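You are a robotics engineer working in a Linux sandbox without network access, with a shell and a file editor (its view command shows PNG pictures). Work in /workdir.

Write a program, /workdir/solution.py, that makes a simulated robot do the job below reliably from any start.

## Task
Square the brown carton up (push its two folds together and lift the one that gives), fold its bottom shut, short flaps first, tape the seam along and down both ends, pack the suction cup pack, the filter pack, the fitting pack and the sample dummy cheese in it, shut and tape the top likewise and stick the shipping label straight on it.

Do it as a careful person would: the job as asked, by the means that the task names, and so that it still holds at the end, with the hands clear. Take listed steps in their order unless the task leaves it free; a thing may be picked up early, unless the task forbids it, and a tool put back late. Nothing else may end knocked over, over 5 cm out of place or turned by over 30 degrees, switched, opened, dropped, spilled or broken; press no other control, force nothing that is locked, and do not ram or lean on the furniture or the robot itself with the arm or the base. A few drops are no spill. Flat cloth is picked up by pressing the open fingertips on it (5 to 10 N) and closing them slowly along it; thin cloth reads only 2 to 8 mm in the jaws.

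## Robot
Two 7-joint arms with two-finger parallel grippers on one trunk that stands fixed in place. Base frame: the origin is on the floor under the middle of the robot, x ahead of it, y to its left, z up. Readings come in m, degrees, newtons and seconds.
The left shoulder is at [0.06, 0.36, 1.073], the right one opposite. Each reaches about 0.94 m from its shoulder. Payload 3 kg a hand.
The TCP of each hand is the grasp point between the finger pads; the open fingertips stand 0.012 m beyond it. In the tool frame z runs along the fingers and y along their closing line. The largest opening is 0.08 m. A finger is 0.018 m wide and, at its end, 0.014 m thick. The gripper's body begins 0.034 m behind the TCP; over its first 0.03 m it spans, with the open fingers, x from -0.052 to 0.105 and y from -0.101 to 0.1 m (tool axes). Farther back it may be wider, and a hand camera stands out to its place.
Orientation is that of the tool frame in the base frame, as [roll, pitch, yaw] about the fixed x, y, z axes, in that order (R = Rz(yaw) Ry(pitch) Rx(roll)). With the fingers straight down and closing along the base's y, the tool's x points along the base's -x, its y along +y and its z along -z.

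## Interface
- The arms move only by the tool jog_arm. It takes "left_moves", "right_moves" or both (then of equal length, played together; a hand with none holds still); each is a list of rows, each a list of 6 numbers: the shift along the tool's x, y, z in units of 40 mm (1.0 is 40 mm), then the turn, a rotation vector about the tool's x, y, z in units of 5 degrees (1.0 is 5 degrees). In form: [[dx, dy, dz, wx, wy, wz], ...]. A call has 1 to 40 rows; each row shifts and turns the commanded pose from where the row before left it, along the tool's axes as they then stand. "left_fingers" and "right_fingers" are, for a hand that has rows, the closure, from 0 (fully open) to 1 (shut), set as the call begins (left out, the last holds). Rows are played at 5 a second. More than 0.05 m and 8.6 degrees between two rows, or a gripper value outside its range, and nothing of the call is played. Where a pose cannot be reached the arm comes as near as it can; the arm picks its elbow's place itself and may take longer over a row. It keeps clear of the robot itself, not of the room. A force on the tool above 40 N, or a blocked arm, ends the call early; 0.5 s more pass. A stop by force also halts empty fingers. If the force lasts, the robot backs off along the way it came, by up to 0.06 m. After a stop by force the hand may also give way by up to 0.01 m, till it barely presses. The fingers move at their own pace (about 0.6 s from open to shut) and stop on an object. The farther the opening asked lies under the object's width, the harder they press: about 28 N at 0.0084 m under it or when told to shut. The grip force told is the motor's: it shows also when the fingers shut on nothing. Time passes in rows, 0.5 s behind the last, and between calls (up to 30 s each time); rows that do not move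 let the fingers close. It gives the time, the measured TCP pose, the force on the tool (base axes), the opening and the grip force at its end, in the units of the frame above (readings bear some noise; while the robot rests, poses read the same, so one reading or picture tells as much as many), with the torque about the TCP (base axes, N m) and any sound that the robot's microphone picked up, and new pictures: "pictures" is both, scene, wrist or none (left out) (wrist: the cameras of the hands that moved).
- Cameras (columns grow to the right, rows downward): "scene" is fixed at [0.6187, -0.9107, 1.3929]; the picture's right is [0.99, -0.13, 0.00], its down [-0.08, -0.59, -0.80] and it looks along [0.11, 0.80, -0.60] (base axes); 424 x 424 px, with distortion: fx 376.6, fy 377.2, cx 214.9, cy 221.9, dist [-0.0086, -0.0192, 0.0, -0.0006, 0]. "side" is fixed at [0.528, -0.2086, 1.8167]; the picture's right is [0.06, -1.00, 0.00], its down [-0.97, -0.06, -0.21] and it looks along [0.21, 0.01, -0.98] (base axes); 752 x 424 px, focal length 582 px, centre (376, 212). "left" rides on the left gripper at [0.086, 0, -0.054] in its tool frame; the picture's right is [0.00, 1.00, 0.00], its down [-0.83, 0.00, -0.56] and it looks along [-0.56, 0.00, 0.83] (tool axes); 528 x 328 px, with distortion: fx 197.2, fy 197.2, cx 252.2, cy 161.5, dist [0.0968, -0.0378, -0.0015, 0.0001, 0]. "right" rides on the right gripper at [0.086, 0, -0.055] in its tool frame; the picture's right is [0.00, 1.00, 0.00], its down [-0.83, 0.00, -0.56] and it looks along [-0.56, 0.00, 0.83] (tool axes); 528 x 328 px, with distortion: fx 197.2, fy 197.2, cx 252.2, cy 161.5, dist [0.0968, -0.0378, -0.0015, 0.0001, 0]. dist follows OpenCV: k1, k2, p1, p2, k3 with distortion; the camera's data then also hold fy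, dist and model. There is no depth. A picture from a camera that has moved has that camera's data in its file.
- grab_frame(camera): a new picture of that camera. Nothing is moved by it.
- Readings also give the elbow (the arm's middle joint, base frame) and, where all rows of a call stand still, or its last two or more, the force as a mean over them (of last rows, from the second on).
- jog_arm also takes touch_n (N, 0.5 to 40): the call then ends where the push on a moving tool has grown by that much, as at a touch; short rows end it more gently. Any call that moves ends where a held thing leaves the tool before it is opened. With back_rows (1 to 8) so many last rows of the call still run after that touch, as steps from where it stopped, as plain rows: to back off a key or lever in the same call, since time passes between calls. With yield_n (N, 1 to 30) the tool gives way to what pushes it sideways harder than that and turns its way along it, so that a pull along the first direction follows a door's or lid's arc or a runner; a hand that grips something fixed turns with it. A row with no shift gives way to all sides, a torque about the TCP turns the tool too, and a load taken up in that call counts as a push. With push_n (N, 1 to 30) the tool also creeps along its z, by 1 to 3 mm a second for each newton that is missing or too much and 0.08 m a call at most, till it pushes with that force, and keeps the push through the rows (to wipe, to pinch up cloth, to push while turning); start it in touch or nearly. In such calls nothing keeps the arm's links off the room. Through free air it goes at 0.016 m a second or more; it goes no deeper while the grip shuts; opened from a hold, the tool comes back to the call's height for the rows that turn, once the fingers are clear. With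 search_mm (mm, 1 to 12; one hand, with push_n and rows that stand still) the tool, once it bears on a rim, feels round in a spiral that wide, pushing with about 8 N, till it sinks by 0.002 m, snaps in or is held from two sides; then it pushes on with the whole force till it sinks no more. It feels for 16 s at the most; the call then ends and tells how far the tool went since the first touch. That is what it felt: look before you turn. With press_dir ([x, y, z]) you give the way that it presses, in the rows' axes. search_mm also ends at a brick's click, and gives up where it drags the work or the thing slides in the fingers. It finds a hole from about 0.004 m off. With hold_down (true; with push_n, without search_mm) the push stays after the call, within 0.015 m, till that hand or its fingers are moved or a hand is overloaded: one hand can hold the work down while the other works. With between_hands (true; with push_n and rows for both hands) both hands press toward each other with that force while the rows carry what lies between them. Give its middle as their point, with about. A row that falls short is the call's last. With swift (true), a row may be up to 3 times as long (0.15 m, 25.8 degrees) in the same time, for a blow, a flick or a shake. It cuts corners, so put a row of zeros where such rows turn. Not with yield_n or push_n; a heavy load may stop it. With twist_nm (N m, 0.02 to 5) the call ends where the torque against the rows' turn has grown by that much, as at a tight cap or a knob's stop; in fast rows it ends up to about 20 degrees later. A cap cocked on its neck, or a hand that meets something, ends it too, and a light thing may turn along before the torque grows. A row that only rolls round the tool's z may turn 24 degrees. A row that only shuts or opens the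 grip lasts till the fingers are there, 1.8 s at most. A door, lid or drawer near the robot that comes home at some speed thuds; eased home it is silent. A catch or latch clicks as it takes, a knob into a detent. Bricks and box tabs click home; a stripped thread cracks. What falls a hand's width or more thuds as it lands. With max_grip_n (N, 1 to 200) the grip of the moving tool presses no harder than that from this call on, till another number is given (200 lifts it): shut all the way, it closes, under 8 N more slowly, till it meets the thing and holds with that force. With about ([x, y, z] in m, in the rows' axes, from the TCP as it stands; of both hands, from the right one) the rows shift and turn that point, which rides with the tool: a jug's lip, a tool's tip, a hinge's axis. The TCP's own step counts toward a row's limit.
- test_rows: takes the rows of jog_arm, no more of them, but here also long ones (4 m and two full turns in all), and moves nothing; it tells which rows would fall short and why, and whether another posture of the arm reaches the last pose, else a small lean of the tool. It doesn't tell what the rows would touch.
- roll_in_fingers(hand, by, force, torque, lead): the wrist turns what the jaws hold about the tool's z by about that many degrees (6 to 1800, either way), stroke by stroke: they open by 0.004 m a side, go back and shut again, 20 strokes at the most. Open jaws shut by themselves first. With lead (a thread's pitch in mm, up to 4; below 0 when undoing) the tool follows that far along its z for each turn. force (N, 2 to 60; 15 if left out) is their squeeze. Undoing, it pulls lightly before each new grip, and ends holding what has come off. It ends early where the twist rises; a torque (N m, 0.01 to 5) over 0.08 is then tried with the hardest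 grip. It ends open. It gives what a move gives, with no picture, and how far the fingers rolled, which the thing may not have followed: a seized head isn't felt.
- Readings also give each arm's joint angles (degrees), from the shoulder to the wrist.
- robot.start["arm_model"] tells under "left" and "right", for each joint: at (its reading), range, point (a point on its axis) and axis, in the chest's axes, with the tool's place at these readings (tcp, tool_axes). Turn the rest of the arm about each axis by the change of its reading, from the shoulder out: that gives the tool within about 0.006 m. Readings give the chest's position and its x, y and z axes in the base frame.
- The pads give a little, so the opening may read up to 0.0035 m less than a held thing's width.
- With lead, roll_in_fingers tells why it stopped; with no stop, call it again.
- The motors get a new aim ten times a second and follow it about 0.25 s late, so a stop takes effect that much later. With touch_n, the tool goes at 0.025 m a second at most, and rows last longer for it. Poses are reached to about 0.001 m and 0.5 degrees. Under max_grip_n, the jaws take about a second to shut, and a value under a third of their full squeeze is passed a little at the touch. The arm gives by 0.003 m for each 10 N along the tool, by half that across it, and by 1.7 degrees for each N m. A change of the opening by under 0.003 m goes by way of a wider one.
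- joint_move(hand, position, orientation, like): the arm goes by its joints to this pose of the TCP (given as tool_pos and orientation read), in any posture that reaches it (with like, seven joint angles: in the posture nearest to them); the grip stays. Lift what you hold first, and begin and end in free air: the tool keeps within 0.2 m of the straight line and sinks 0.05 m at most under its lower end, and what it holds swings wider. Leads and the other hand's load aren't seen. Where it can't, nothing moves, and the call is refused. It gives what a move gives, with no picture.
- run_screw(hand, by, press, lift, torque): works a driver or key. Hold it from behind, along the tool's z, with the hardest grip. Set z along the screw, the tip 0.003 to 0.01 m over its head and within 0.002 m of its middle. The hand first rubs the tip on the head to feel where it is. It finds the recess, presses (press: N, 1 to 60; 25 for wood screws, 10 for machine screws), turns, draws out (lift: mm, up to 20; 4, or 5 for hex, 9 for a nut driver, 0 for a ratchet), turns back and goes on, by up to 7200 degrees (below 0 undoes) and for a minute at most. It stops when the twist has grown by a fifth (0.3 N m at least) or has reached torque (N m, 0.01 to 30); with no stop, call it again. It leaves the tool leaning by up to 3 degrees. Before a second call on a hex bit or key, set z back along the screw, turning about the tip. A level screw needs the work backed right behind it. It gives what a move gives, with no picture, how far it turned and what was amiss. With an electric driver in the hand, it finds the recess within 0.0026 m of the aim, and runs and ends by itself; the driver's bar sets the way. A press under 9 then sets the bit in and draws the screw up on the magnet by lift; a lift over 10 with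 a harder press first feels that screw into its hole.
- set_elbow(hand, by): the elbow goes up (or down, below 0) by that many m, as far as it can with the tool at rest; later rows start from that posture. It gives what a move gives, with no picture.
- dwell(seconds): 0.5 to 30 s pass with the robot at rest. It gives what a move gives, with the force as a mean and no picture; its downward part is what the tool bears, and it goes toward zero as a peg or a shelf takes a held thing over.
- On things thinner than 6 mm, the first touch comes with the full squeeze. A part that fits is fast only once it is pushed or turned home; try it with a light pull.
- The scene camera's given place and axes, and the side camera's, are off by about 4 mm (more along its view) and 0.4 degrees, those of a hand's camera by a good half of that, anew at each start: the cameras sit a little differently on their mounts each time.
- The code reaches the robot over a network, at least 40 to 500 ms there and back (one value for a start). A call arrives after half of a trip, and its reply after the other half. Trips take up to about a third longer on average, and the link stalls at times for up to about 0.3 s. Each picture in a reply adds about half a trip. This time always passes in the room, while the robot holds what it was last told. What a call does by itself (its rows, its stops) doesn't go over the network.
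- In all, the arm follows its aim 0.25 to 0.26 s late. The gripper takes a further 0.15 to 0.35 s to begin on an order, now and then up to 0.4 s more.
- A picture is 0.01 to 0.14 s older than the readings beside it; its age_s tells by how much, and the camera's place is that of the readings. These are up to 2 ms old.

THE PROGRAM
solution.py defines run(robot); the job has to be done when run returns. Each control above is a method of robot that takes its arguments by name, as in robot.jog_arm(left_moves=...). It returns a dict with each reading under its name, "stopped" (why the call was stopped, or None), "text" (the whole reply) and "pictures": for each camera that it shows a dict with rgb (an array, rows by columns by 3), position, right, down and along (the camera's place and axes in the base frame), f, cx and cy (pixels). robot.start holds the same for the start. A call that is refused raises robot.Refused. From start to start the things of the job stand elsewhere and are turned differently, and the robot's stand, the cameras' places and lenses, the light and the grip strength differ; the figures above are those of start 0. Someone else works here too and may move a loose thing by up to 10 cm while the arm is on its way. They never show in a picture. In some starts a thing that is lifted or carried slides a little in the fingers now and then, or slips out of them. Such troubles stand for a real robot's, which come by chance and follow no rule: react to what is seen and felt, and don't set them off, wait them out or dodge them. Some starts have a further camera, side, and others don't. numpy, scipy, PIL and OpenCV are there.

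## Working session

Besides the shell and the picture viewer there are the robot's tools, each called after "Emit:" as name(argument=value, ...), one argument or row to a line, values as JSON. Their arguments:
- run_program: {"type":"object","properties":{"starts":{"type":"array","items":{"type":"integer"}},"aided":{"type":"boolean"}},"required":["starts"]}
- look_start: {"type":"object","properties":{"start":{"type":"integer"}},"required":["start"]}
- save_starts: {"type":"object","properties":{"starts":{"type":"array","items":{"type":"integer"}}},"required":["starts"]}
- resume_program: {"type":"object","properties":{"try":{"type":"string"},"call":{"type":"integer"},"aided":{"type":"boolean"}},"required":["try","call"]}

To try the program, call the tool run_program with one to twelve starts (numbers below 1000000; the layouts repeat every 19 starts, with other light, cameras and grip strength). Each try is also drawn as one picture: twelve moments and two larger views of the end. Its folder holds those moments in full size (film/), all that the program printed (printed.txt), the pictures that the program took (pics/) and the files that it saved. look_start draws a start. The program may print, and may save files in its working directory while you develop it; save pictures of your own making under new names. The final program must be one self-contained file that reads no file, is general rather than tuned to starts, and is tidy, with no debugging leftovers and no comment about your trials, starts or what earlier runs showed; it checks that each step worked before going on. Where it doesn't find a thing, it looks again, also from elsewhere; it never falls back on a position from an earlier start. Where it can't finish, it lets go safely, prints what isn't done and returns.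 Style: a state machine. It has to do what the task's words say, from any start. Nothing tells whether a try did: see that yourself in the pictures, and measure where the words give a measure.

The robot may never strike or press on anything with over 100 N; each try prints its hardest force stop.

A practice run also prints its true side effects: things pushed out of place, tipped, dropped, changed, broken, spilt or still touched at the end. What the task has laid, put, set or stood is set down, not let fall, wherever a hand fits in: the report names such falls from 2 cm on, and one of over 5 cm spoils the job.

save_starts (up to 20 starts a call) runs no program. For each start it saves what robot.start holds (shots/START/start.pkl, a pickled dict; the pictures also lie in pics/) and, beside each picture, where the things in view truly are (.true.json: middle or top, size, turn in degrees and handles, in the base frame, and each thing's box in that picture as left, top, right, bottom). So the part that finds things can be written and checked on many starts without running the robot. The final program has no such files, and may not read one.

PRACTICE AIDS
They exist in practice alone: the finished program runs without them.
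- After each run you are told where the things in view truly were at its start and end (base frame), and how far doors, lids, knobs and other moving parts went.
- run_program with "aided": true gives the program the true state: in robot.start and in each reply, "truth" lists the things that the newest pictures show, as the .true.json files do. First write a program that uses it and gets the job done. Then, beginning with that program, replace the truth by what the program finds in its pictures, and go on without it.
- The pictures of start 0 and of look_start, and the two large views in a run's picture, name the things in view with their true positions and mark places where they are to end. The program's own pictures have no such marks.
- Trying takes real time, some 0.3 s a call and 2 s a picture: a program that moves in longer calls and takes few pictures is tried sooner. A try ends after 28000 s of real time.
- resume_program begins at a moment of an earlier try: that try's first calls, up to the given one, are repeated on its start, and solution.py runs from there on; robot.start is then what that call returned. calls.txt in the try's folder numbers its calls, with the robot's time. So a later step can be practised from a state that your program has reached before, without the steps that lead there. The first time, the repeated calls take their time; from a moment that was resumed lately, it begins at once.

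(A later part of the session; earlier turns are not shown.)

```bash
cd /workdir; cat src/p3_find.py src/p5_plan.py src/dev0.py src/t1.py vt.py
```

```text
# ---------------------------------------------------------------- finding things that lie on the table

class Place(NamedTuple):
    """Where a thing lies: its middle on the table top and the heading of its long axis."""
    p: np.ndarray
    yaw: float
    score: float = 0.0

    @property
    def along(self):
        return heading(self.yaw)

    @property
    def across(self):
        return heading(self.yaw + 90)

    def at(self, a, b=0.0, h=0.0):
        return self.p + a * self.along + b * self.across + h * Z

    def outside(self, points, half):
        """How far these points are outside a rectangle with these half sides round the thing."""
        d = np.asarray(points)[..., :2] - self.p[:2]
        a, b = np.abs(d @ self.along[:2]) - half[0], np.abs(d @ self.across[:2]) - half[1]
        return np.hypot(np.maximum(a, 0), np.maximum(b, 0)) + np.minimum(np.maximum(a, b), 0)


class Stencil:
    """Draws soft-edged shapes, in a thing's own axes, on a level grid."""

    def __init__(self, reach, pitch, yaw):
        grid = level_grid((0, 0, 0), (reach, reach), pitch)
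        self.a, self.b, self.pitch = grid @ heading(yaw), grid @ heading(yaw + 90), pitch

    def box(self, half_a, half_b, a=0.0, b=0.0):
        inside = [np.clip(0.5 + (half - np.abs(d)) / self.pitch, 0, 1) for half, d in
                  ((half_a, self.a - a), (half_b, self.b - b))]
        return inside[0] * inside[1]

    def disc(self, radius):
        return np.clip(0.5 + (radius - np.hypot(self.a, self.b)) / self.pitch, 0, 1)


class Pattern(NamedTuple):
    """How a thing looks from above: draw gives (kind of pixel, weight, shape) for its parts."""
    height: float
    reach: float
    yaws: tuple
    least: float
    draw: object

    def _best(self, shot, centre, half, pitch, yaws):
        rim = round(self.reach / pitch) * pitch
        half = [round(h / pitch) * pitch for h in half]
        grid, views, scores = level_grid(centre + self.height * Z, np.add(half, rim), pitch), {}, []
        for yaw in yaws:
            kernels = {}
            for kind, weight, shape in self.draw(Stencil(self.reach, pitch, yaw)):
                kernels[kind] = kernels.get(kind, 0) + weight * shape / shape.sum()
            for kind in kernels.keys() - views.keys():
                views[kind] = shot.sample(shot.map(kind), grid)
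            score = sum(cv2.matchTemplate(views[kind], kernel.astype(np.float32), cv2.TM_CCORR)
                        for kind, kernel in kernels.items())
            _, top, _, (column, row) = cv2.minMaxLoc(score)
            scores.append(Place(centre + (column * pitch - half[0]) * X + (row * pitch - half[1]) * Y, yaw, top))
        return max(scores, key=lambda place: place.score)

    def find(self, shots, centre, half, yaws=None):
        """The best match in these pictures within half (x, y) of centre, or None."""
        first, last, step = yaws or self.yaws
        coarse = [(self._best(shot, centre, half, 0.003, np.arange(first, last + 1e-6, step)), shot) for shot in shots]
        place, shot = max(coarse, key=lambda pair: pair[0].score)
        spread = np.linspace(-step, step, 13) if last > first else [0]
        place = self._best(shot, place.p, (0.007, 0.007), 0.001, place.yaw + np.array(spread))
        return place if place.score >= self.least else None


class Item(NamedTuple):
    name: str
    size: tuple
    pattern: Pattern

    @property
    def half(self):
        return self.size[0] / 2, self.size[1] / 2

    @property
    def round(self):
        return self.size[0] == self.size[1]


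def pack(name, size, tint):
    """A coloured box with a white label on its top."""
    def draw(s):
        label = s.box(0.45 * size[0], 0.29 * size[1])
        border = s.box(size[0] / 2, size[1] / 2) - label
        around = s.box(size[0] / 2 + 0.03, size[1] / 2 + 0.03) - s.box(size[0] / 2 + 0.02, size[1] / 2 + 0.02)
        return [(tint, 0.5, border), ("plain", -0.5, border), ("plain", 0.5, label), (tint, -0.5, label),
                ("wood", -0.15, label), ("plain", -0.2, around)]
    return Item(name, size, Pattern(size[2], 0.075, (0, 170, 10), 0.42, draw))


def draw_cheese(s):
    sticker, rind = s.disc(0.015), s.disc(0.021) - s.disc(0.015)
    return [("blue", 0.55, sticker), ("blue", -0.5, rind), ("plain", 0.45, rind),
            ("blue", -0.8, s.disc(0.04) - s.disc(0.024))]


def draw_flat_carton(s):
    slots = s.box(0.003, 0.037, -0.029, 0.085) + s.box(0.003, 0.037, -0.029, -0.085)
    lettering = s.box(0.076, 0.008, 0.076, 0.008)
    sheet = s.box(0.17, 0.115)
    return [("line", 1.0, slots), ("line", 1.0, lettering), ("line", -2.0, sheet), ("wood", 0.3, sheet),
            ("line", -0.5, s.box(0.003, 0.035, -0.029))]


def draw_label(s):
    paper, margin = s.box(0.057, 0.038), s.box(0.057, 0.038) - s.box(0.049, 0.032)
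    around = s.box(0.065, 0.046) - paper
    feeder = (s.box(0.047, 0.052, 0.02) - s.box(0.047, 0.04, 0.02))
    return [("white", 0.2, paper), ("white", 0.5, margin), ("white", -0.6, around), ("black", 0.3, feeder)]


def draw_hub(s):
    hub, roll = s.disc(0.037), s.disc(0.053) - s.disc(0.039)
    return [("blue", 0.55, hub), ("blue", -0.5, roll), ("orange", 0.45, roll)]


def draw_handle(s):
    handle = s.box(0.058, 0.012)
    return [("blue", 1.0, handle), ("blue", -0.8, s.box(0.07, 0.03, -0.012) - s.box(0.06, 0.012, -0.002))]


ITEMS = (pack("suction cup pack", (0.075, 0.046, 0.036), "green"),
         pack("filter pack", (0.062, 0.042, 0.040), "blue"),
         pack("fitting pack", (0.070, 0.044, 0.028), "orange"),
         Item("sample dummy cheese", (0.05, 0.05, 0.036), Pattern(0.036, 0.042, (0, 0, 1), 0.42, draw_cheese)))
FLAT_CARTON = Pattern(0.011, 0.21, (-170, -10, 4), 0.45, draw_flat_carton)
LABEL = Pattern(0.075, 0.09, (-80, 80, 8), 0.5, draw_label)
HUB = Pattern(0.056, 0.055, (0, 0, 1), 0.45, draw_hub)
HANDLE = Pattern(0.04, 0.09, (-60, 60, 6), 0.4, draw_handle)


# ---------------------------------------------------------------- planning room for the work

class Solid(NamedTuple):
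    """An upright block that stands for something which the hands must keep off."""
    place: Place
    half: tuple
    top: float

    def gap(self, points):
        beside, above = self.place.outside(points, self.half), np.asarray(points)[..., 2] - self.top
        return np.hypot(np.maximum(beside, 0), np.maximum(above, 0)) + np.minimum(np.maximum(beside, above), 0)


def block(place, a, b, top):
    """A solid that spans the ranges a and b in the axes of place."""
    return Solid(Place(place.at(np.mean(a), np.mean(b)), place.yaw), (np.ptp(a) / 2, np.ptp(b) / 2), top)


def footprint(place, a, b, pitch=0.01):
    """Points that cover the ranges a and b in the axes of place."""
    along, across = (np.linspace(*r, int(np.ceil(np.ptp(r) / pitch)) + 1) for r in (a, b))
    return (place.p + along[:, None, None] * place.along + across[None, :, None] * place.across).reshape(-1, 3)


def hand_points(pose, opening):
    """Points on the fingers, the gripper's body, its camera and the wrist."""
    finger = ((0.0, TIP), (0.014, TIP), (0.016, -0.01), (0.033, -0.034))
    points = [(x, s * (opening / 2 + y), z) for x in (-0.009, 0.009) for s in (1, -1) for y, z in finger]
    points += [(x, y, z) for x in (-0.032, 0.032) for y in np.linspace(-0.101, 0.101, 9) for z in (-0.034, -0.09)]
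    points += [(x, y, z) for x in (-0.052, 0.06, 0.085, 0.105) for y in (-0.024, 0.024) for z in (-0.035, -0.07)]
    points += [(0.05 * cos(k), 0.05 * sin(k), z) for k in range(0, 360, 60) for z in (-0.13, -0.19)]
    return pose.p + np.array(points) @ pose.R.T


class Grasp(NamedTuple):
    hand: str
    pose: Pose
    width: float

    @property
    def opening(self):
        return min(self.width + 0.022, OPENING)


class Site:
    """What is known of the table: its outline, what stands on it and where there is room."""

    MIDDLE, HALF, PITCH = (0.8, -0.25), (0.4, 0.8), 0.005
    SHEET = ((-0.18, 0.18), (-0.124, 0.124))

    def __init__(self, arms, table, shots, items, carton, gun, label):
        self.arms, self.table = arms, table
        self.items, self.carton, self.gun, self.label = items, carton, gun, label
        self.grid = level_grid((*self.MIDDLE, table), self.HALF, self.PITCH)
        wood = (np.max([s.sample(s.map("wood"), self.grid) for s in shots], axis=0) > 0.4).astype(np.uint8)
        wood = cv2.morphologyEx(wood, cv2.MORPH_OPEN, np.ones((3, 3), np.uint8))
        _, labels, stats, _ = cv2.connectedComponentsWithStats(wood)
        top = np.zeros_like(wood)
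        outline = cv2.convexHull(cv2.findNonZero((labels == 1 + stats[1:, cv2.CC_STAT_AREA].argmax()).astype(np.uint8)))
        cv2.fillConvexPoly(top, outline, 1)
        self.inset = self._distance(top)
        middle = np.abs(self.grid[:, 0, 1] + 0.2) < 0.15
        self.edge = float(np.median(self.grid[0, top[middle].argmax(axis=1), 0]))
        strange = (wood == 0) & (self.grid[..., 0] > self.edge + 0.25)
        for solid in self.fixed() + self.loose():
            strange &= solid.place.outside(self.grid, solid.half) > 0.035
        strange = cv2.morphologyEx(strange.astype(np.uint8), cv2.MORPH_OPEN, np.ones((7, 7), np.uint8))
        self.from_strange = self._distance(1 - strange) - self._distance(strange)

    def _distance(self, mask):
        return self.PITCH * cv2.distanceTransform(mask.astype(np.uint8), cv2.DIST_L2, 5)

    def _lookup(self, image, points):
        cell = np.round((np.asarray(points)[..., :2] - self.grid[0, 0, :2]) / self.PITCH).astype(int)
        return image[np.clip(cell[..., 1], 0, image.shape[0] - 1), np.clip(cell[..., 0], 0, image.shape[1] - 1)]

    def fixed(self):
        """The label feeder and the tape gun."""
        t = self.table
        return [block(self.label, (-0.036, 0.088), (-0.062, 0.062), t + 0.077),
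                block(self.label, (-0.058, 0.0), (-0.039, 0.039), t + 0.077),
                block(self.gun, (-0.062, 0.08), (-0.013, 0.013), t + 0.045),
                block(self.gun, (0.078, 0.178), (-0.028, 0.082), t + 0.06),
                block(self.gun, (0.1, 0.156), (-0.028, 0.082), t + 0.06),
                block(self.gun, (0.17, 0.25), (-0.048, 0.02), t + 0.06)]

    def loose(self, but=None):
        return [Solid(place, item.half, self.table + item.size[2]) for item, place in self.items.items() if item != but]

    def open_box(self, box):
        """The upright carton with its long flaps spread."""
        return [block(box, (-0.11, 0.11), (-0.146, 0.146), self.table + 0.145),
                block(box, (-0.11, 0.11), (-0.08, 0.08), self.table + 0.175)]

    def sheet(self):
        return [block(self.carton, *self.SHEET, self.table + 0.013)]

    def gap(self, points, solids):
        """How far these points are from the solids and from whatever else stands at the back of the table."""
        points = np.asarray(points)
        strange = self._lookup(self.from_strange, points) + 0.4 * np.maximum(points[..., 2] - self.table - 0.03, 0)
        return np.min([strange] + [solid.gap(points) for solid in solids], axis=0)

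    def crowding(self, points, margin):
        return float(np.sum(np.maximum(margin - self.gap(points, self.fixed()), 0) ** 2)) * 1e4

    def fits(self, grasp, solids):
        """Whether the arm reaches this pose, also a little above it, and the hand is clear there."""
        hand, pose = grasp.hand, grasp.pose
        if min(self.arms.slack(hand, p) for p in (pose, pose.up(0.09))) < 0 or self.arms.roll_margin(hand, pose) < 14:
            return False
        points = hand_points(pose, grasp.opening)
        return points[:, 2].min() > self.table + 0.003 and self.gap(points, self.fixed() + solids).min() > 0.004

    def work_spot(self):
        """Where the carton is to stand, its seam pointing at the robot."""
        def cost(box):
            points = np.vstack([footprint(box, (-0.11, 0.11), (-0.15, 0.15)),
                                footprint(box, (-0.12, 0.08), (0.15, 0.2)),
                                footprint(box, (-0.11, 0.11), (-0.2, -0.15)),
                                footprint(box, (0.11, 0.17), (-0.06, 0.08))]) + 0.03 * Z
            return self.crowding(points, 0.015) + 400 * (2 * (box.p[0] - 0.695) ** 2 + (box.p[1] + 0.21) ** 2)
        near = max(0.68, self.edge + 0.1)
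        return min((Place(np.array([x, y, self.table]), 0.0) for x in near + np.arange(0, 0.031, 0.005)
                    for y in np.arange(-0.25, -0.169, 0.005)), key=cost)

    def squaring_spot(self):
        """Where the flat carton is to lie so that each hand can get at one of its folds."""
        def cost(sheet):
            points = np.vstack([footprint(sheet, *self.SHEET),
                                footprint(sheet, (-0.23, -0.18), (-0.1, 0.1)) + 0.045 * Z,
                                footprint(sheet, (-0.31, -0.23), (-0.025, 0.025)) + 0.045 * Z,
                                footprint(sheet, (0.18, 0.225), (-0.05, 0.05)),
                                footprint(sheet, (0.18, 0.275), (-0.1, 0.1)) + 0.035 * Z])
            slack = self.arms.slack("left", pointing(sheet.at(-0.175), sheet.along, 90))
            return (self.crowding(points, 0.012) + 1e5 * max(0.012 - slack, 0) ** 2
                    + 200 * (2 * (sheet.p[0] - 0.66) ** 2 + (sheet.p[1] + 0.28) ** 2))
        near = max(0.635, self.edge + 0.055)
        return min((Place(np.array([x, y, self.table]), -90.0) for x in near + np.arange(0, 0.061, 0.01)
                    for y in np.arange(-0.36, -0.199, 0.01)), key=cost)

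    def slide_route(self, goal):
        """Places through which the flat carton slides to goal without brushing anything."""
        def route(aside, turned):
            via = Place((self.carton.p + goal.p) / 2 + aside, self.carton.yaw + turned * (goal.yaw - self.carton.yaw))
            return [Place(a.p + f * (b.p - a.p), a.yaw + f * (b.yaw - a.yaw))
                    for a, b in ((self.carton, via), (via, goal)) for f in np.linspace(0.2, 1, 5)]

        def cost(places):
            length = sum(norm(b.p - a.p) for a, b in zip([self.carton] + places, places))
            over_edge = sum(max(self.edge + 0.05 - place.p[0], 0) for place in places)
            swept = sum(self.crowding(footprint(place, *self.SHEET, 0.015), 0.012) for place in places)
            return swept + 200 * over_edge + 10 * length + abs(places[4].yaw - (self.carton.yaw + goal.yaw) / 2) / 200
        shifts = np.arange(-0.06, 0.061, 0.03)
        return min((route(x * X + y * Y, turned) for x in shifts for y in shifts for turned in (0, 0.5, 1)), key=cost)

    def work_zone(self, box, sheet):
        """The part of the table that squaring, standing up and shutting the carton need."""
        tall = self.table + 1
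        return [block(box, (-0.2, 0.2), (-0.2, 0.165), tall),
                block(sheet, (-0.195, 0.2), (-0.135, 0.135), tall),
                block(sheet, (-0.225, 0.0), (-0.065, 0.065), tall),
                block(sheet, (-0.2, 0.0), (-0.3, -0.1), tall)]

    def grasps(self, item, place, hands, solids, depth=None):
        """Ways to take an item, best first. With a depth: upright, across it, that far below its top."""
        turns = range(0, 360, 20) if item.round else (0, 180) if depth or item.size[0] > 0.071 else (0, 180, 90, 270)
        height = item.size[2] + TIP - depth if depth else max(item.size[2] - 0.012, 0.02)
        found = []
        for lean in (0,) if depth else (0, 10, -10, 18, -18, -26, -34, -42):
            for hand in hands:
                for turn in turns:
                    lengthwise = not item.round and turn % 180 == 90
                    pose = Pose(place.at(0, 0, height), pointing(place.p, heading(place.yaw + turn), 90 - lean).R)
                    grasp = Grasp(hand, pose, item.size[0 if lengthwise else 1])
                    if self.fits(grasp, solids):
                        room = self.gap(hand_points(pose, grasp.opening), self.fixed() + solids).min()
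                        found.append((abs(lean) + 25 * lengthwise - 800 * min(room, 0.015)
                                      - 0.05 * min(self.arms.roll_margin(hand, pose), 90), grasp))
        return [grasp for _, grasp in sorted(found, key=lambda pair: pair[0])]

    def packable(self, item, place, box, others):
        return bool(self.grasps(item, place, ["right"], others + self.open_box(box), 0.016))

    def new_spot(self, item, grasp, box, keep_off, obstacles, for_packing):
        """A free place where this grasp can set the item down, near and if possible ready for packing."""
        place, others = self.items[item], self.loose(item)
        spots = level_grid((0.72, 0.15, self.table), (0.16, 0.21), 0.01).reshape(-1, 3)
        room = np.minimum(self.gap(spots, self.fixed() + others) - 0.012, self._lookup(self.inset, spots) - 0.018)
        spots = spots[np.minimum(room, np.min([s.gap(spots) for s in keep_off], axis=0)) > item.half[1]]
        options = []
        for spot in spots:
            far = max(norm((spot - self.arms.shoulder["right"])[:2]) - 0.785, 0)
            for turn in range(-90, 91, 30):
                goal = Place(spot, place.yaw + turn)
                rim = footprint(goal, *((-h, h) for h in item.half), 0.025)
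                room = self.gap(rim, self.fixed() + others).min()
                if (room > 0.012 and self._lookup(self.inset, rim).min() > 0.015
                        and min(s.gap(rim).min() for s in keep_off) > 0 and not (far and for_packing)):
                    cost = norm(spot - place.p) + 0.3 * (far > 0) + abs(turn) / 3000 - 4 * min(room, 0.04)
                    options.append((cost, turn, goal))
        fallback = None
        for _, turn, goal in sorted(options, key=lambda option: option[0])[:500]:
            pose = grasp.pose.turned(rot(Z, turn), place.p).shifted(goal.p - place.p)
            if self.fits(grasp._replace(pose=pose), others + obstacles):
                if self.packable(item, goal, box, others):
                    return goal, pose
                if not (for_packing or fallback) and self.grasps(item, goal, ["left"], others + self.open_box(box)):
                    fallback = goal, pose
        return fallback


# ======== dev shim
import builtins, pickle, base64, time as _time, traceback
_LOG=open('log.txt','w')
np.set_printoptions(precision=4, suppress=True, linewidth=200)
def log(*a,**k): builtins.print(*a,**k,file=_LOG,flush=True)
def print(*a,**k): builtins.print(*a,**k); log('PRINT',*a,**k)
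TRUTH={}
class Spy:
    def __init__(s,r):
        s.r=r; s.start=r.start; s.Refused=r.Refused; s.n=0; s.fresh={}; s.note(r.start); s.pic=0
    def note(s,o):
        t=o.get('truth')
        if t:
            s.fresh={x['name']:x for x in (t['things'] if isinstance(t,dict) else t)}; TRUTH.update(s.fresh)
    def __getattr__(s,name):
        f=getattr(s.r,name)
        def call(**k):
            s.n+=1
            try: o=f(**k)
            except s.r.Refused as e:
                log('#',s.n+BASE,name,'REFUSED',e); raise
            s.note(o)
            if name=='grab_frame':
                p=dict(o['pictures'][k['camera']]); p['truth']=s.fresh if o.get('truth') else {}
                p['rgb']=cv2.imencode('.png',np.ascontiguousarray(p['rgb']))[1]
                p['caller']=[f.name for f in traceback.extract_stack()[-6:-1]]
                pickle.dump(p,open('shot_%03d_%s.pkl'%(s.n+BASE,k['camera']),'wb'))
                log('#',s.n+BASE,'look',k['camera'],p['caller'][-3:-1]); return o
            if 'time' not in o: return o
            hs=[h for h in HANDS if h+'_moves' in k or k.get('hand')==h] or HANDS
            who=[f for f in traceback.extract_stack()[:-1] if f.name not in ('move','go','grip','press','swing_to')][-1]
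            out=f"# {s.n+BASE} {who.name}:{who.lineno} t={o['time']:.0f}"
            for h in hs:
                out+=' %s[%.3f %.3f %.3f] F[%.0f %.0f %.0f] w%.4f q[%s]'%(h[0].upper(),*o[h+'_tool_pos'],*o[h+'_contact_force'],o[h+'_grip_width'],' '.join('%.0f'%q for q in o[h+'_joint angles']))
            for l in o['text'].split('\n'):
                if l.startswith('heard') or 'out of reach' in l: out+=' >>'+l[:200]
            if o['stopped']: out+=' STOP '+('touch' if 'as was asked' in o['stopped'] else o['stopped'][:150])
            log(out); return o
        return call
BASE=0
def angles(arms,cam='scene'):
    arms.robot.fresh={}; arms.robot.grab_frame(camera=cam); new=arms.robot.fresh; c=new.get('brown carton',{})
    log('    truth',c.get('centre'),c.get('yaw'),c.get('tilt'),*sorted(''.join(w[0] for w in k.split()[2:4])+'='+str(round(v['now'])) for k,v in new.items() if 'now' in v))
class Shot:
    def __init__(s,p): s.p=p
def run(robot):
    a=Arms(Spy(robot)); T=.74
    V=lambda y,x=.66:pointing(np.array([x,y,1.07]),X,105)
    a.move(left=a.aim['left'].at_height(1.08),right=a.aim['right'].at_height(1.08),lf=0,rf=0)
    a.swing_to('right',V(-.6)); a.swing_to('left',V(.14)); a.look('left'); a.look('right')
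    a.move(right=V(-.25)); a.look('right')
    c=TRUTH['brown carton']; u=heading(c['yaw']); v=np.cross(Z,u); c0=at_height(c['centre'],T)
    mid=c0+.075*u
    P=pointing(mid+.013*Z,v,90)
    a.move(right=[P.up(.1),P.up(.012)]); a.true_up('right')
    a.move(right=P.up(-.012),touch_n=3,step=.004); a.press('right',10); angles(a)
    P=a.aim['right']; goal=np.array([.65,-.29,P.p[2]])
    Q=Pose(goal,rot(Z,-90-c['yaw'])@P.R)
    a.move(right=Q,step=.01,turn=2.5,push_n=10); angles(a)
    a.move(right=a.aim['right'].up(.1)); angles(a)
    a.move(right=V(-.27)); a.look('right')
    a.move(right=looking(np.array([.68,-.58,1.05]),np.array([.74,-.58,.76]),-X)); a.look('right')
    L=np.array(TRUTH['shipping label']['centre'])
    a.move(left=looking(L+[-.14,0.03,.17],L+[-.02,0,0],-X)); a.look('left')
    L=np.array(TRUTH['fitting pack']['centre'])
    a.move(left=pointing(L+[0,0,.14],X,90)); a.look('left')
import glob,pickle,json,os
for f in ('p1_arms','p2_shot','p3_find'):
    if os.path.exists(f'/workdir/src/{f}.py'): exec(open(f'/workdir/src/{f}.py').read())
np.set_printoptions(precision=3, suppress=True, linewidth=200)
def truth(s):
    d={}
    for f in sorted(glob.glob(f'/workdir/shots/{s}/pics/*.true.json')):
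        for x in json.load(open(f))['things']: d[x['name']]=x
    return d
def starts(): return sorted(int(x) for x in os.listdir('/workdir/shots'))
def alltruth():
    T={}
    for s in starts(): T.setdefault(s%19,{}).update(truth(s))
    return T
def startshots(s):
    d=pickle.load(open(f'/workdir/shots/{s}/start.pkl','rb'))['pictures']; out=[]
    for h in HANDS:
        S=Shot(d[h]); out.append(S.balance(S.wood(.74)))
    return out
def load(f):
    p=pickle.load(open(f,'rb')); p['rgb']=cv2.imdecode(p['rgb'],1); S=Shot(p); S.truth=p['truth']; S.caller=p['caller']; S.name=f
    return S.balance(S.wood(.74))
def gridpts(c,yaw,hx,hy,res):
    a=heading(yaw); b=np.cross(Z,a); xs=np.arange(-hx,hx+1e-9,res); ys=np.arange(hy,-hy-1e-9,-res)
    return np.array(c)+xs[None,:,None]*a+ys[:,None,None]*b
def save(ims,cols,f='/workdir/v/a.png'):
    h=max(i.shape[0] for i in ims); w=max(i.shape[1] for i in ims); W=np.zeros((h*((len(ims)+cols-1)//cols),w*min(cols,len(ims)),3),np.uint8)
    for k,i in enumerate(ims):
        if i.ndim==2: i=np.dstack([i]*3)
        W[k//cols*h:k//cols*h+i.shape[0],k%cols*w:k%cols*w+i.shape[1]]=np.clip(i,0,255)
    cv2.imwrite(f,W[:,:,::-1]); print(W.shape)
```

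```bash
cd /workdir; cat lib0.py e0.py exp_square.py; ls runs
```

```text
import numpy as np, json, time, builtins
_LOG=open('log.txt','w')
def print(*a,**k): builtins.print(*a,**k,file=_LOG,flush=True)
from scipy.spatial.transform import Rotation as Rot
np.set_printoptions(precision=4, suppress=True, linewidth=160)
def rpy(o): return Rot.from_euler('xyz', o, degrees=True).as_matrix()
def rot(axis, deg):
    a=np.array(axis,float); return Rot.from_rotvec(a/np.linalg.norm(a)*np.radians(deg)).as_matrix()
X,Y,Z=np.eye(3)
DOWN=np.diag([-1.,1,-1])
def split(h,R):
    z=R[:,2]; ax=np.cross(-Z,z); n=np.linalg.norm(ax); sw=ax/n*np.arctan2(n,-z[2]) if n>1e-9 else np.zeros(3)
    x=Rot.from_rotvec(-sw).apply(R[:,0]); psi=np.degrees(np.arctan2(x[1],x[0])); lo=45 if h=='right' else -45
    return sw,(psi-lo)%360+lo
def blend(h,R,S,f):
    if Rot.from_matrix(R.T@S).magnitude()<.6: return R@Rot.from_rotvec(Rot.from_matrix(R.T@S).as_rotvec()*f).as_matrix()
    (a,p),(b,q)=split(h,R),split(h,S)
    return Rot.from_rotvec(a+(b-a)*f).as_matrix()@rot(Z,p+(q-p)*f-180)@DOWN
def span(h,R,S):
    M=[blend(h,R,S,f) for f in np.linspace(0,1,9)]
    return 8*max(np.degrees(Rot.from_matrix(a.T@b).magnitude()) for a,b in zip(M,M[1:]))
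class Rig:
    def __init__(s, robot):
        s.r=robot; s.last=robot.start; s.truth={}
        s.note(robot.start)
        s.cmd={h:s.meas(h) for h in ('left','right')}
    def note(s,o):
        s.last=o
        t=o.get('truth')
        if t:
            for x in (t['things'] if isinstance(t,dict) else t): s.truth[x['name']]=x
    def meas(s,h): return np.array(s.last[h+'_tool_pos']), rpy(s.last[h+'_orientation'])
    def F(s,h): return np.array(s.last[h+'_contact_force'])
    def show(s,tag=''):
        o=s.last
        print(f"[{tag}] t={o['time']:.1f} stop={o['stopped']}")
        for h in ('left','right'):
            print('   ',h[0],o[h+'_tool_pos'],o[h+'_orientation'],'F',o[h+'_contact_force'],'T',o[h+'_ft_torque'],'w',o[h+'_grip_width'],o[h+'_grasp_force'],'q',o[h+'_joint angles'])
    def rows(s,p,R,path):
        out=[]
        for q,S in path:
            out.append([*(R.T@(q-p)/0.04),*(np.degrees(Rot.from_matrix(R.T@S).as_rotvec())/5)]); p,R=q,S
        return [[float(x) for x in r] for r in out]
    def move(s,left=None,right=None,step=0.03,ang=8,lf=None,rf=None,**kw):
        T={h:v for h,v in (('left',left),('right',right)) if v is not None}
        T={h:(v if isinstance(v,list) else [v]) for h,v in T.items()}
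        n=max(len(v) for v in T.values())
        start={h:s.cmd[h] for h in T}; paths={h:[] for h in T}; cur=dict(start)
        for i in range(n):
            k=1
            for h,v in T.items():
                q,S=v[min(i,len(v)-1)]; p,R=cur[h]
                k=max(k,int(np.ceil(np.linalg.norm(np.array(q)-p)/step-1e-6)),int(np.ceil(span(h,R,S)/ang-1e-6)))
            for h,v in T.items():
                q,S=v[min(i,len(v)-1)]; q=np.array(q,float); p,R=cur[h]
                paths[h]+=[(p+(q-p)*j/k,blend(h,R,S,j/k)) for j in range(1,k+1)]; cur[h]=(q,S)
        N=len(next(iter(paths.values())))
        for a in range(0,N,40):
            args=dict(kw)
            if a+40<N: args.pop('pictures',None)
            for h in T:
                args[h+'_moves']=s.rows(*s.cmd[h],paths[h][a:a+40])
            if lf is not None: args['left_fingers']=lf
            if rf is not None: args['right_fingers']=rf
            o=s.r.jog_arm(**args); s.note(o)
            short='out of reach' in o['text']
            for h in T:
                s.cmd[h]=paths[h][a:a+40][-1] if not (o['stopped'] or short or 'push_n' in kw) else s.meas(h)
            for l in o['text'].split('\n'):
                if not l.startswith(('time','left_','right_','chest','stopped')) and 'joints allow' not in l: print('   >>',l)
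            if o['stopped']: print('STOP',o['stopped'][:90])
            if o['stopped'] or short: break
        return o
    def grab(s,c):
        o=s.r.grab_frame(camera=c)
        t=o.get('truth')
        if t:
            for x in (t['things'] if isinstance(t,dict) else t): s.truth[x['name']]=x
        return o['pictures'][c]
def lookat(eye,target,up=-Z):
    a=np.array(target,float)-eye; a/=np.linalg.norm(a)
    r=np.cross(a,up); r/=np.linalg.norm(r); d=np.cross(a,r)
    C=np.array([[0,1,0],[-.8271,0,-.5621],[-.5621,0,.8271]]).T
    R=np.array([r,d,a]).T@C.T
    R=Rot.from_matrix(R).as_matrix()
    return np.array(eye)-R@np.array([.086,0,-.0545]),R
def brief(g,tag,h=('left','right')):
    o=g.last
    print(f"[{tag}] t={o['time']:.1f}",*[f"{k[0]}:{o[k+'_tool_pos']} F{o[k+'_contact_force']} w{o[k+'_grip_width']}" for k in h])
def angles(g,cam='scene'):
    old=g.truth; g.truth={}
    g.grab(cam); new=g.truth; g.truth={**old,**new}
    c=new.get('brown carton',{})
    print('    truth',c.get('centre'),c.get('yaw'),c.get('tilt'),*sorted(''.join(w[0] for w in k.split()[2:4])+'='+str(round(v['now'])) for k,v in new.items() if 'now' in v))
def zaxis(z,xhint):
    z=np.array(z,float); z/=np.linalg.norm(z); x=np.array(xhint,float); x-=z*(x@z); x/=np.linalg.norm(x)
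    return np.array([x,np.cross(z,x),z]).T
def gun(P,t,lam,tilt=33,ga=.035):
    l=np.radians(lam); a=-Z*np.cos(l)-t*np.sin(l); b=-t*np.cos(l)+Z*np.sin(l); c=np.cross(a,b)
    return hand(P-.235*a+.033*b,a,c,tilt,ga)
def hand(H,a,c,tilt=33,ga=.035):
    k=np.radians(tilt); return H+ga*a,zaxis(-c*np.cos(k)+a*np.sin(k),-a)
def rb(g,tag,h='right'):
    o=g.last; print(f"[{tag}] {o[h+'_tool_pos']} F{o[h+'_contact_force']} T{o[h+'_ft_torque']} w{o[h+'_grip_width']} Fl{o['left_contact_force']}")
def box(g):
    g.grab('scene'); T=g.truth
    c=T['brown carton inside']; return np.array(c['top']),c['yaw']
class Box:
    def __init__(s,C,yaw,rim): s.C=np.array([C[0],C[1],rim]); s.s=rot(Z,yaw)@X; s.n=np.cross(Z,s.s)
    def at(s,a,n,h): return s.C+a*s.s+n*s.n+h*Z
def aim(tip,way,tilt,cam=-1):
    t=np.radians(tilt); z=way*np.cos(t)-Z*np.sin(t)
    return tip-.012*z,zaxis(z,cam*(way*np.sin(t)+Z*np.cos(t)))
def flap(B,side,a,beta,tilt,face=1,r=.058):
    b=np.radians(beta); w=-side*B.n; m=face*(-w*np.cos(b)+Z*np.sin(b))
    p,R=aim(B.at(a,side*.076,0)+r*(w*np.sin(b)+Z*np.cos(b)),w,tilt)
    return p+m*(.002+.009*abs(m@R[:,0])),R
def up(p,d): return p[0]+d*Z,p[1]
def off(p,d): return p[0]+d,p[1]
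def fb(g,tag): print(tag,g.F('left'),g.F('right'),end=''); angles(g)
def wallpose(C,B,side,tilt,psi,half):
    t=np.radians(tilt); w=-side*B.n; p,R=aim(-w*(half+.009*abs(np.sin(t))),w,tilt); Q=rot(B.n,psi)
    return C+Q@p,Q@R
def pinch(P,d,pitch):
    k=np.radians(pitch); return P,zaxis(d*np.cos(k)-Z*np.sin(k),np.cross(Z,d))
def lab(g,tag):
    g.truth.pop('shipping label',0); g.grab('right'); g.grab('scene'); t=g.truth.get('shipping label',{}); print(tag,g.last['left_tool_pos'],g.F('left'),t.get('centre'),t.get('yaw'),t.get('tilt'),t.get('foot_top_z'))
def jm(g,h,P,like):
    try:
        o=g.r.joint_move(hand=h,position=[float(x) for x in P[0]],orientation=[float(x) for x in Rot.from_matrix(P[1]).as_euler('xyz',degrees=True)],like=[float(x) for x in like])
        g.note(o); g.cmd[h]=g.meas(h); print('jm',h,o['time'],o[h+'_joint angles'],o['stopped']); return True
    except g.r.Refused as e: print('refused',e); return False
def qs(g,h='left'): print('   q',g.last['time'],g.last[h+'_joint angles'],g.last[h+'_elbow'])
def run(robot):
    g=Rig(robot)
    c=g.truth['brown carton']; u=rot(Z,c['yaw'])@X; v=np.cross(Z,u); c0=np.array(c['centre']); c0[2]=.74
    P=lambda a,b,z: c0+a*u+b*v+z*Z
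    def RLf(l): t=np.radians(l); return zaxis(-Z*np.cos(t)+u*np.sin(t),-u)
    def RRf(l): t=np.radians(l); return zaxis(-Z*np.cos(t)-u*np.sin(t),-u)
    RL=RLf(0); RR=RRf(20)
    pl=P(-.105-.014,0,.015); pr=P(.255+.022,0,.017)
    g.move(left=[(pl+.12*Z,RL),(pl+.02*Z,RL),(pl,RL)],right=[(pr+.12*Z,RR),(pr+.02*Z,RR),(pr,RR)],lf=.4,rf=.4); g.show('at')
    pd=list(RR.T@-u)
    g.move(right=[(pr,RR)]*12,push_n=9,press_dir=pd); g.cmd['right']=g.meas('right'); brief(g,'touch')
    pl1,pr1=g.meas('left')[0],g.meas('right')[0]
    A0=pl1+.0095*u; A0[2]=.745; C0=A0+.36*u
    oL=RL.T@(pl1-A0); oR=RR.T@(pr1-C0); print(oL,oR)
    def pose(th,al,lL,lR,pre=0.,shift=0.):
        t,a=np.radians([th,al]); B=A0+(.21+shift)*u
        A=B+.21*(-u*np.cos(a)+Z*np.sin(a)); C=B+.15*(u*np.cos(t-a)+Z*np.sin(t-a))
        d=(C-A)/np.linalg.norm(C-A); A=A+d*pre; C=C-d*pre
        return (A+RLf(lL)@oL,RLf(lL)),(C+RRf(lR)@oR,RRf(lR))
    for k,(th,al,lL,lR) in enumerate([(10,0,0,20),(20,0,0,16),(30,0,0,12),(40,2,3,10),(50,10,10,10),(60,18,16,12),(75,28,22,15),(90,35,28,18),(105,38,34,18),(118,40,40,18),(105,38,34,15),(97,35,30,12),(93,28,28,5),(92,20,28,0)]):
        l,r=pose(th,al,lL,lR,pre=.0015,shift=.0005*max(0,th-40) if k<10 else .039)
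        g.move(left=l,right=r,step=.008,ang=3); brief(g,(th,al)); angles(g)
    l,r=g.cmd['left'],g.cmd['right']
    g.move(left=(l[0]-.02*u+.0*Z,l[1]),right=(r[0]+.01*u,r[1]),step=.004); angles(g)
    g.move(left=(l[0]-.04*u+.15*Z,l[1]),right=(r[0]+.04*u+.1*Z,r[1])); angles(g)
    robot.dwell(seconds=10); angles(g)
002_start0
003_start0
004_start0
005_start0
006_start2
007_start2
008_start2
009_start2
010_start2
011_start2
012_start2
013_start2
014_start2
015_start2
016_start2
017_start2
018_start2
019_start2
020_start2
021_start2
022_start2
023_start2
024_start2
025_start2
026_start2
027_start2
028_start2
029_start2
030_start2
031_start2
032_start2
033_start2
034_start13
034_start14
034_start7
```

```bash
cd /workdir; for r in 011 012 016 017 019 020; do echo "=== $r"; sed -n '/^def run/,$p' runs/${r}_start2/solution.py; done
```

```text
=== 011
def run(robot):
    g=Rig(robot); angles(g)
    c={'yaw':-91.}; u=rot(Z,c['yaw'])@X; v=np.cross(Z,u)
    f=np.array(g.truth['brown carton back bottom flap']['centre'])
    p=f-.021*v-.07*u
    Rh=rot(Z,-22)@zaxis(v,-u)
    g.move(right=(np.array([.5,-.5,1.05]),DOWN),left=(np.array([.52,-.1,1.02]),zaxis(-Z,-u)),lf=.3)
    g.move(left=[(p-.07*v+.03*Z,Rh),(p-.05*v,Rh),(p,Rh)]); 
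    g.move(left=[(p,Rh)]*5,lf=1); brief(g,'grip')
    g.move(left=(p+.04*Z,Rh),step=.01)
    top=np.array([.72,-.19,.74+.248-.017+.02]); R=rot(Y,90)@rot(Z,-90-c['yaw'])@Rh
    g.move(left=[(np.array([.62,-.19,.97]),rot(Y,45)@Rh),(top,R)],step=.015,ang=4); g.show('up'); angles(g)
    g.move(left=(top-.019*Z,R),step=.004); brief(g,'down'); angles(g)
    f=np.array(g.truth['brown carton front bottom flap']['centre']); th0=g.truth['brown carton left wall']['now']
    q=f+[0,-.075,.021]; RR=rot(X,15)@zaxis(-Z,-Y)
    g.move(right=[(q+[0,-.1,.08],RR),(q+.05*Z,RR),(q,RR)],rf=.4); g.show('r')
    g.move(right=[(q,RR)]*5,rf=1); brief(g,'grip'); angles(g)
    pl=g.cmd['left'][0]+.006*Z; q=q+.006*Z
    def at(th,n=8):
        d=.153*np.array([np.sin(np.radians(th))-np.sin(np.radians(th0)),-np.cos(np.radians(th))+np.cos(np.radians(th0)),0])
        l=(pl+.3*d*[0,1,0],R); r=(q-d*[1,.7,0],RR)
        g.move(left=[l]*n,right=[r]*n,step=.01)
        t=np.array([np.cos(np.radians(th)),np.sin(np.radians(th)),0])
        print(th,'tau %.3f'%(.153*(g.F('right')-g.F('left'))@t/2),g.F('right'),end=''); angles(g)
    for th in (62,66,75,90,105,120,110,100,90,80,70,90,110,120): at(th)
    robot.dwell(seconds=30); at(120)
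    for th in (110,100,90,80,70,90,110,130,150,135,120,105,90,80): at(th)
=== 012
def run(robot):
    g=Rig(robot); angles(g); g.show()
    l,r=g.cmd['left'],g.cmd['right']
    r=(r[0]+[.002,-.026,0],r[1])
    g.move(left=(l[0]-.006*Z,l[1]),right=(r[0]-.008*Z,r[1]),step=.005); angles(g)
    r=g.cmd['right']
    g.move(right=[r]*4,rf=.5); angles(g)
    g.move(right=(r[0]+.06*Z,r[1])); angles(g)
    robot.dwell(seconds=20); angles(g)
    f=g.truth['brown carton front bottom flap']; print(f)
    h=np.array(f['pivot']); c=np.array(f['centre']); h[1]=c[1]-.03
    def tip(a,r=.055,off=0.008):
        t=np.radians(a); return h+r*np.array([-np.sin(t),0,np.cos(t)])+off*np.array([np.cos(t),0,np.sin(t)])+.006*Z
    g.move(right=[(tip(-20)+.07*Z,DOWN),(tip(-20),DOWN)],rf=1)
    for a in (30,60,90,120):
        g.move(right=[(tip(b),DOWN) for b in range(-10,a+1,10)]+[(tip(a),DOWN)]*5); print('push',a,g.F('right'),end=''); angles(g)
        g.move(right=[(tip(b),DOWN) for b in range(a,-11,-10)]); print('free',end=''); angles(g)
    g.move(right=[(tip(b),DOWN) for b in range(-10,121,10)]); robot.dwell(seconds=30)
    g.move(right=[(tip(b),DOWN) for b in range(120,-11,-10)]); print('free after hold',end=''); angles(g)
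    robot.dwell(seconds=30);print('later',end=''); angles(g)
=== 016
def run(robot):
    g=Rig(robot); angles(g)
    l,r=g.cmd['left'],g.cmd['right']
    d=np.array([.015,.09,0])
    r=(r[0]+[.002,-.028,0]+d,r[1]); l=(l[0]+d,l[1])
    g.move(left=l,right=r,step=.01)
    l=(l[0]-.013*Z,l[1]); r=(r[0]-.008*Z,r[1])
    g.move(left=l,right=r,step=.005); angles(g)
    g.move(left=[l]*4,right=[r]*4,lf=.5,rf=.5)
    g.move(left=(l[0]+.06*Z,l[1]),right=(r[0]+.06*Z,r[1])); angles(g)
    C,yaw=box(g); print(C,yaw); C[2]=.908
    def pose(sg,d,h,tau):
        s=sg*Y; t=np.radians(tau); z=-s*np.cos(t)-Z*np.sin(t)
        return C+(.103-d)*s+h*Z-.012*z,zaxis(z,Z)
    def both(L,**k): g.move(left=[pose(1,*x) for x in L],right=[pose(-1,*x) for x in L],**k)
    g.move(left=(pose(1,-.06,.16,80)[0],pose(1,-.06,.16,80)[1]),right=pose(-1,-.06,.16,80),lf=1,rf=1); g.show()
    both([(-.04,.05,20),(-.01,.05,20)]); g.show(); angles(g)
    for x in [(.005,.05,20),(.02,.04,20),(.03,.025,20),(.033,.012,20),(.03,.0,25),(.027,-.005,32),(.02,-.005,40)]:
        both([x]*4,step=.005); print(x,g.F('left'),g.F('right'),end=''); angles(g)
    both([(.0,.03,30),(-.04,.06,30)],step=.01); angles(g)
=== 017
def run(robot):
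    g=Rig(robot); angles(g)
    C,yaw=box(g); print(C,yaw); C[2]=.908
    def pose(sg,d,h,tau):
        s=sg*Y; t=np.radians(tau); z=-s*np.cos(t)-Z*np.sin(t)
        return C+(.103-d)*s+h*Z-.012*z,zaxis(z,-Z)
    def both(L,**k): g.move(left=[pose(1,*x) for x in L],right=[pose(-1,*x) for x in L],**k)
    g.move(left=(pose(1,-.06,.16,80)[0],pose(1,-.06,.16,80)[1]),right=pose(-1,-.06,.16,80),lf=1,rf=1); g.show()
    both([(-.04,.05,20),(-.01,.05,20)]); g.show(); angles(g)
    for x in [(.005,.05,20),(.02,.04,20),(.03,.025,20),(.033,.012,20),(.03,.0,25),(.027,-.005,32),(.02,-.005,40)]:
        both([x]*4,step=.005); print(x,g.F('left'),g.F('right'),end=''); angles(g)
    both([(.0,.03,30),(-.04,.06,30)],step=.01); angles(g)
=== 019
def run(robot):
    g=Rig(robot); C,yaw=box(g); B=Box(C,yaw-180,.912)
    L=[flap(B,1,0,b,t,-1) for b,t in((10,70),(-15,70),(-40,70),(-65,75),(-90,80),(-112,85))]
    R=[flap(B,-1,0,b,t,-1) for b,t in((10,70),(-15,70),(-40,70),(-65,75),(-90,80),(-112,85))]
    g.move(left=[up(L[0],.06),L[0]],right=[up(R[0],.06),R[0]],lf=1,rf=1); fb(g,'in')
    g.move(left=L,right=R,step=.01); fb(g,'spread')
    g.move(left=up(L[-1],.07),right=up(R[-1],.07)); fb(g,'free')
    C,yaw=box(g); B=Box(C,yaw-180,.912)
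    H=aim(B.at(0,-.045,-.008),B.n,90)
    g.move(left=[off(flap(B,1,-.03,-80,35),.03*B.n+.05*Z)],right=[up(H,.08)],rf=0)
    g.move(right=[H]*3,step=.01); fb(g,'hold')
    g.move(left=[off(flap(B,1,-.03,-80,35),.03*B.n)]+[flap(B,1,-.03,b,35) for b in (-80,-60,-40,-20,0)],step=.012); fb(g,'l0')
    g.move(left=[flap(B,1,-.03,b,35,r=.053) for b in (20,40,60)],step=.012); fb(g,'l60')
    g.move(left=[flap(B,1,-.03,b,38,r=.05) for b in (75,90)],step=.008); fb(g,'l90')
    g.move(right=[up(H,.07),off(flap(B,-1,.04,-80,35),-.03*B.n+.06*Z),off(flap(B,-1,.04,-80,35),-.03*B.n)],rf=0); fb(g,'r')
    g.move(right=[flap(B,-1,.04,b,35) for b in (-80,-60,-40,-20,0)],step=.012,rf=1); fb(g,'r0')
    g.move(right=[flap(B,-1,.04,b,38,r=.05) for b in (20,40,60,75,90)],step=.01); fb(g,'r90')
=== 020
def run(robot):
    g=Rig(robot); C,yaw=box(g); B=Box(C,yaw%360-180,.912); print(B.C,B.s)
    S=aim(B.at(-.082,0,.006),B.s,60)
    g.move(left=[flap(B,1,-.03,b,38,r=.05) for b in (70,45,20)]+[up(flap(B,1,-.03,20,38,r=.05),.06),off(S,.085*Z-.01*B.s),up(S,.01)],lf=.3,step=.015); fb(g,'str')
    g.move(left=[g.cmd['left']]*12,push_n=16,press_dir=list(S[1].T@-Z),hold_down=True); fb(g,'hold'); print(g.meas('left')[0])
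    g.move(right=[off(g.cmd['right'],.05*Z-.03*B.n),(np.array([.66,-.6,1.0]),DOWN)],rf=.2); g.grab('right')
    G=g.truth['blue tape gun']; H=np.array(G['handles'][0]); a=rot(Z,G['yaw'])@X
    p,R=hand(H,a,Z,20)
    g.move(right=[(p+.08*Z,R),(p,R)]); g.move(right=[(p,R)]*5,rf=1); rb(g,'grip')
    g.move(right=[(p+.03*Z,R),(p+.12*Z,R)],step=.01)
    t=-B.s; P=B.at(.109+.012,0,-.05)
    g.move(right=[(p+.3*Z,R),gun(P+.09*Z-.02*t,t,12),gun(P-.02*t,t,12)],step=.02,ang=5); g.show('wall'); g.grab('scene'); print(g.truth['blue tape gun'])
    g.move(right=gun(P+.015*t,t,12),touch_n=3,step=.003); rb(g,'touch'); fb(g,'')
```

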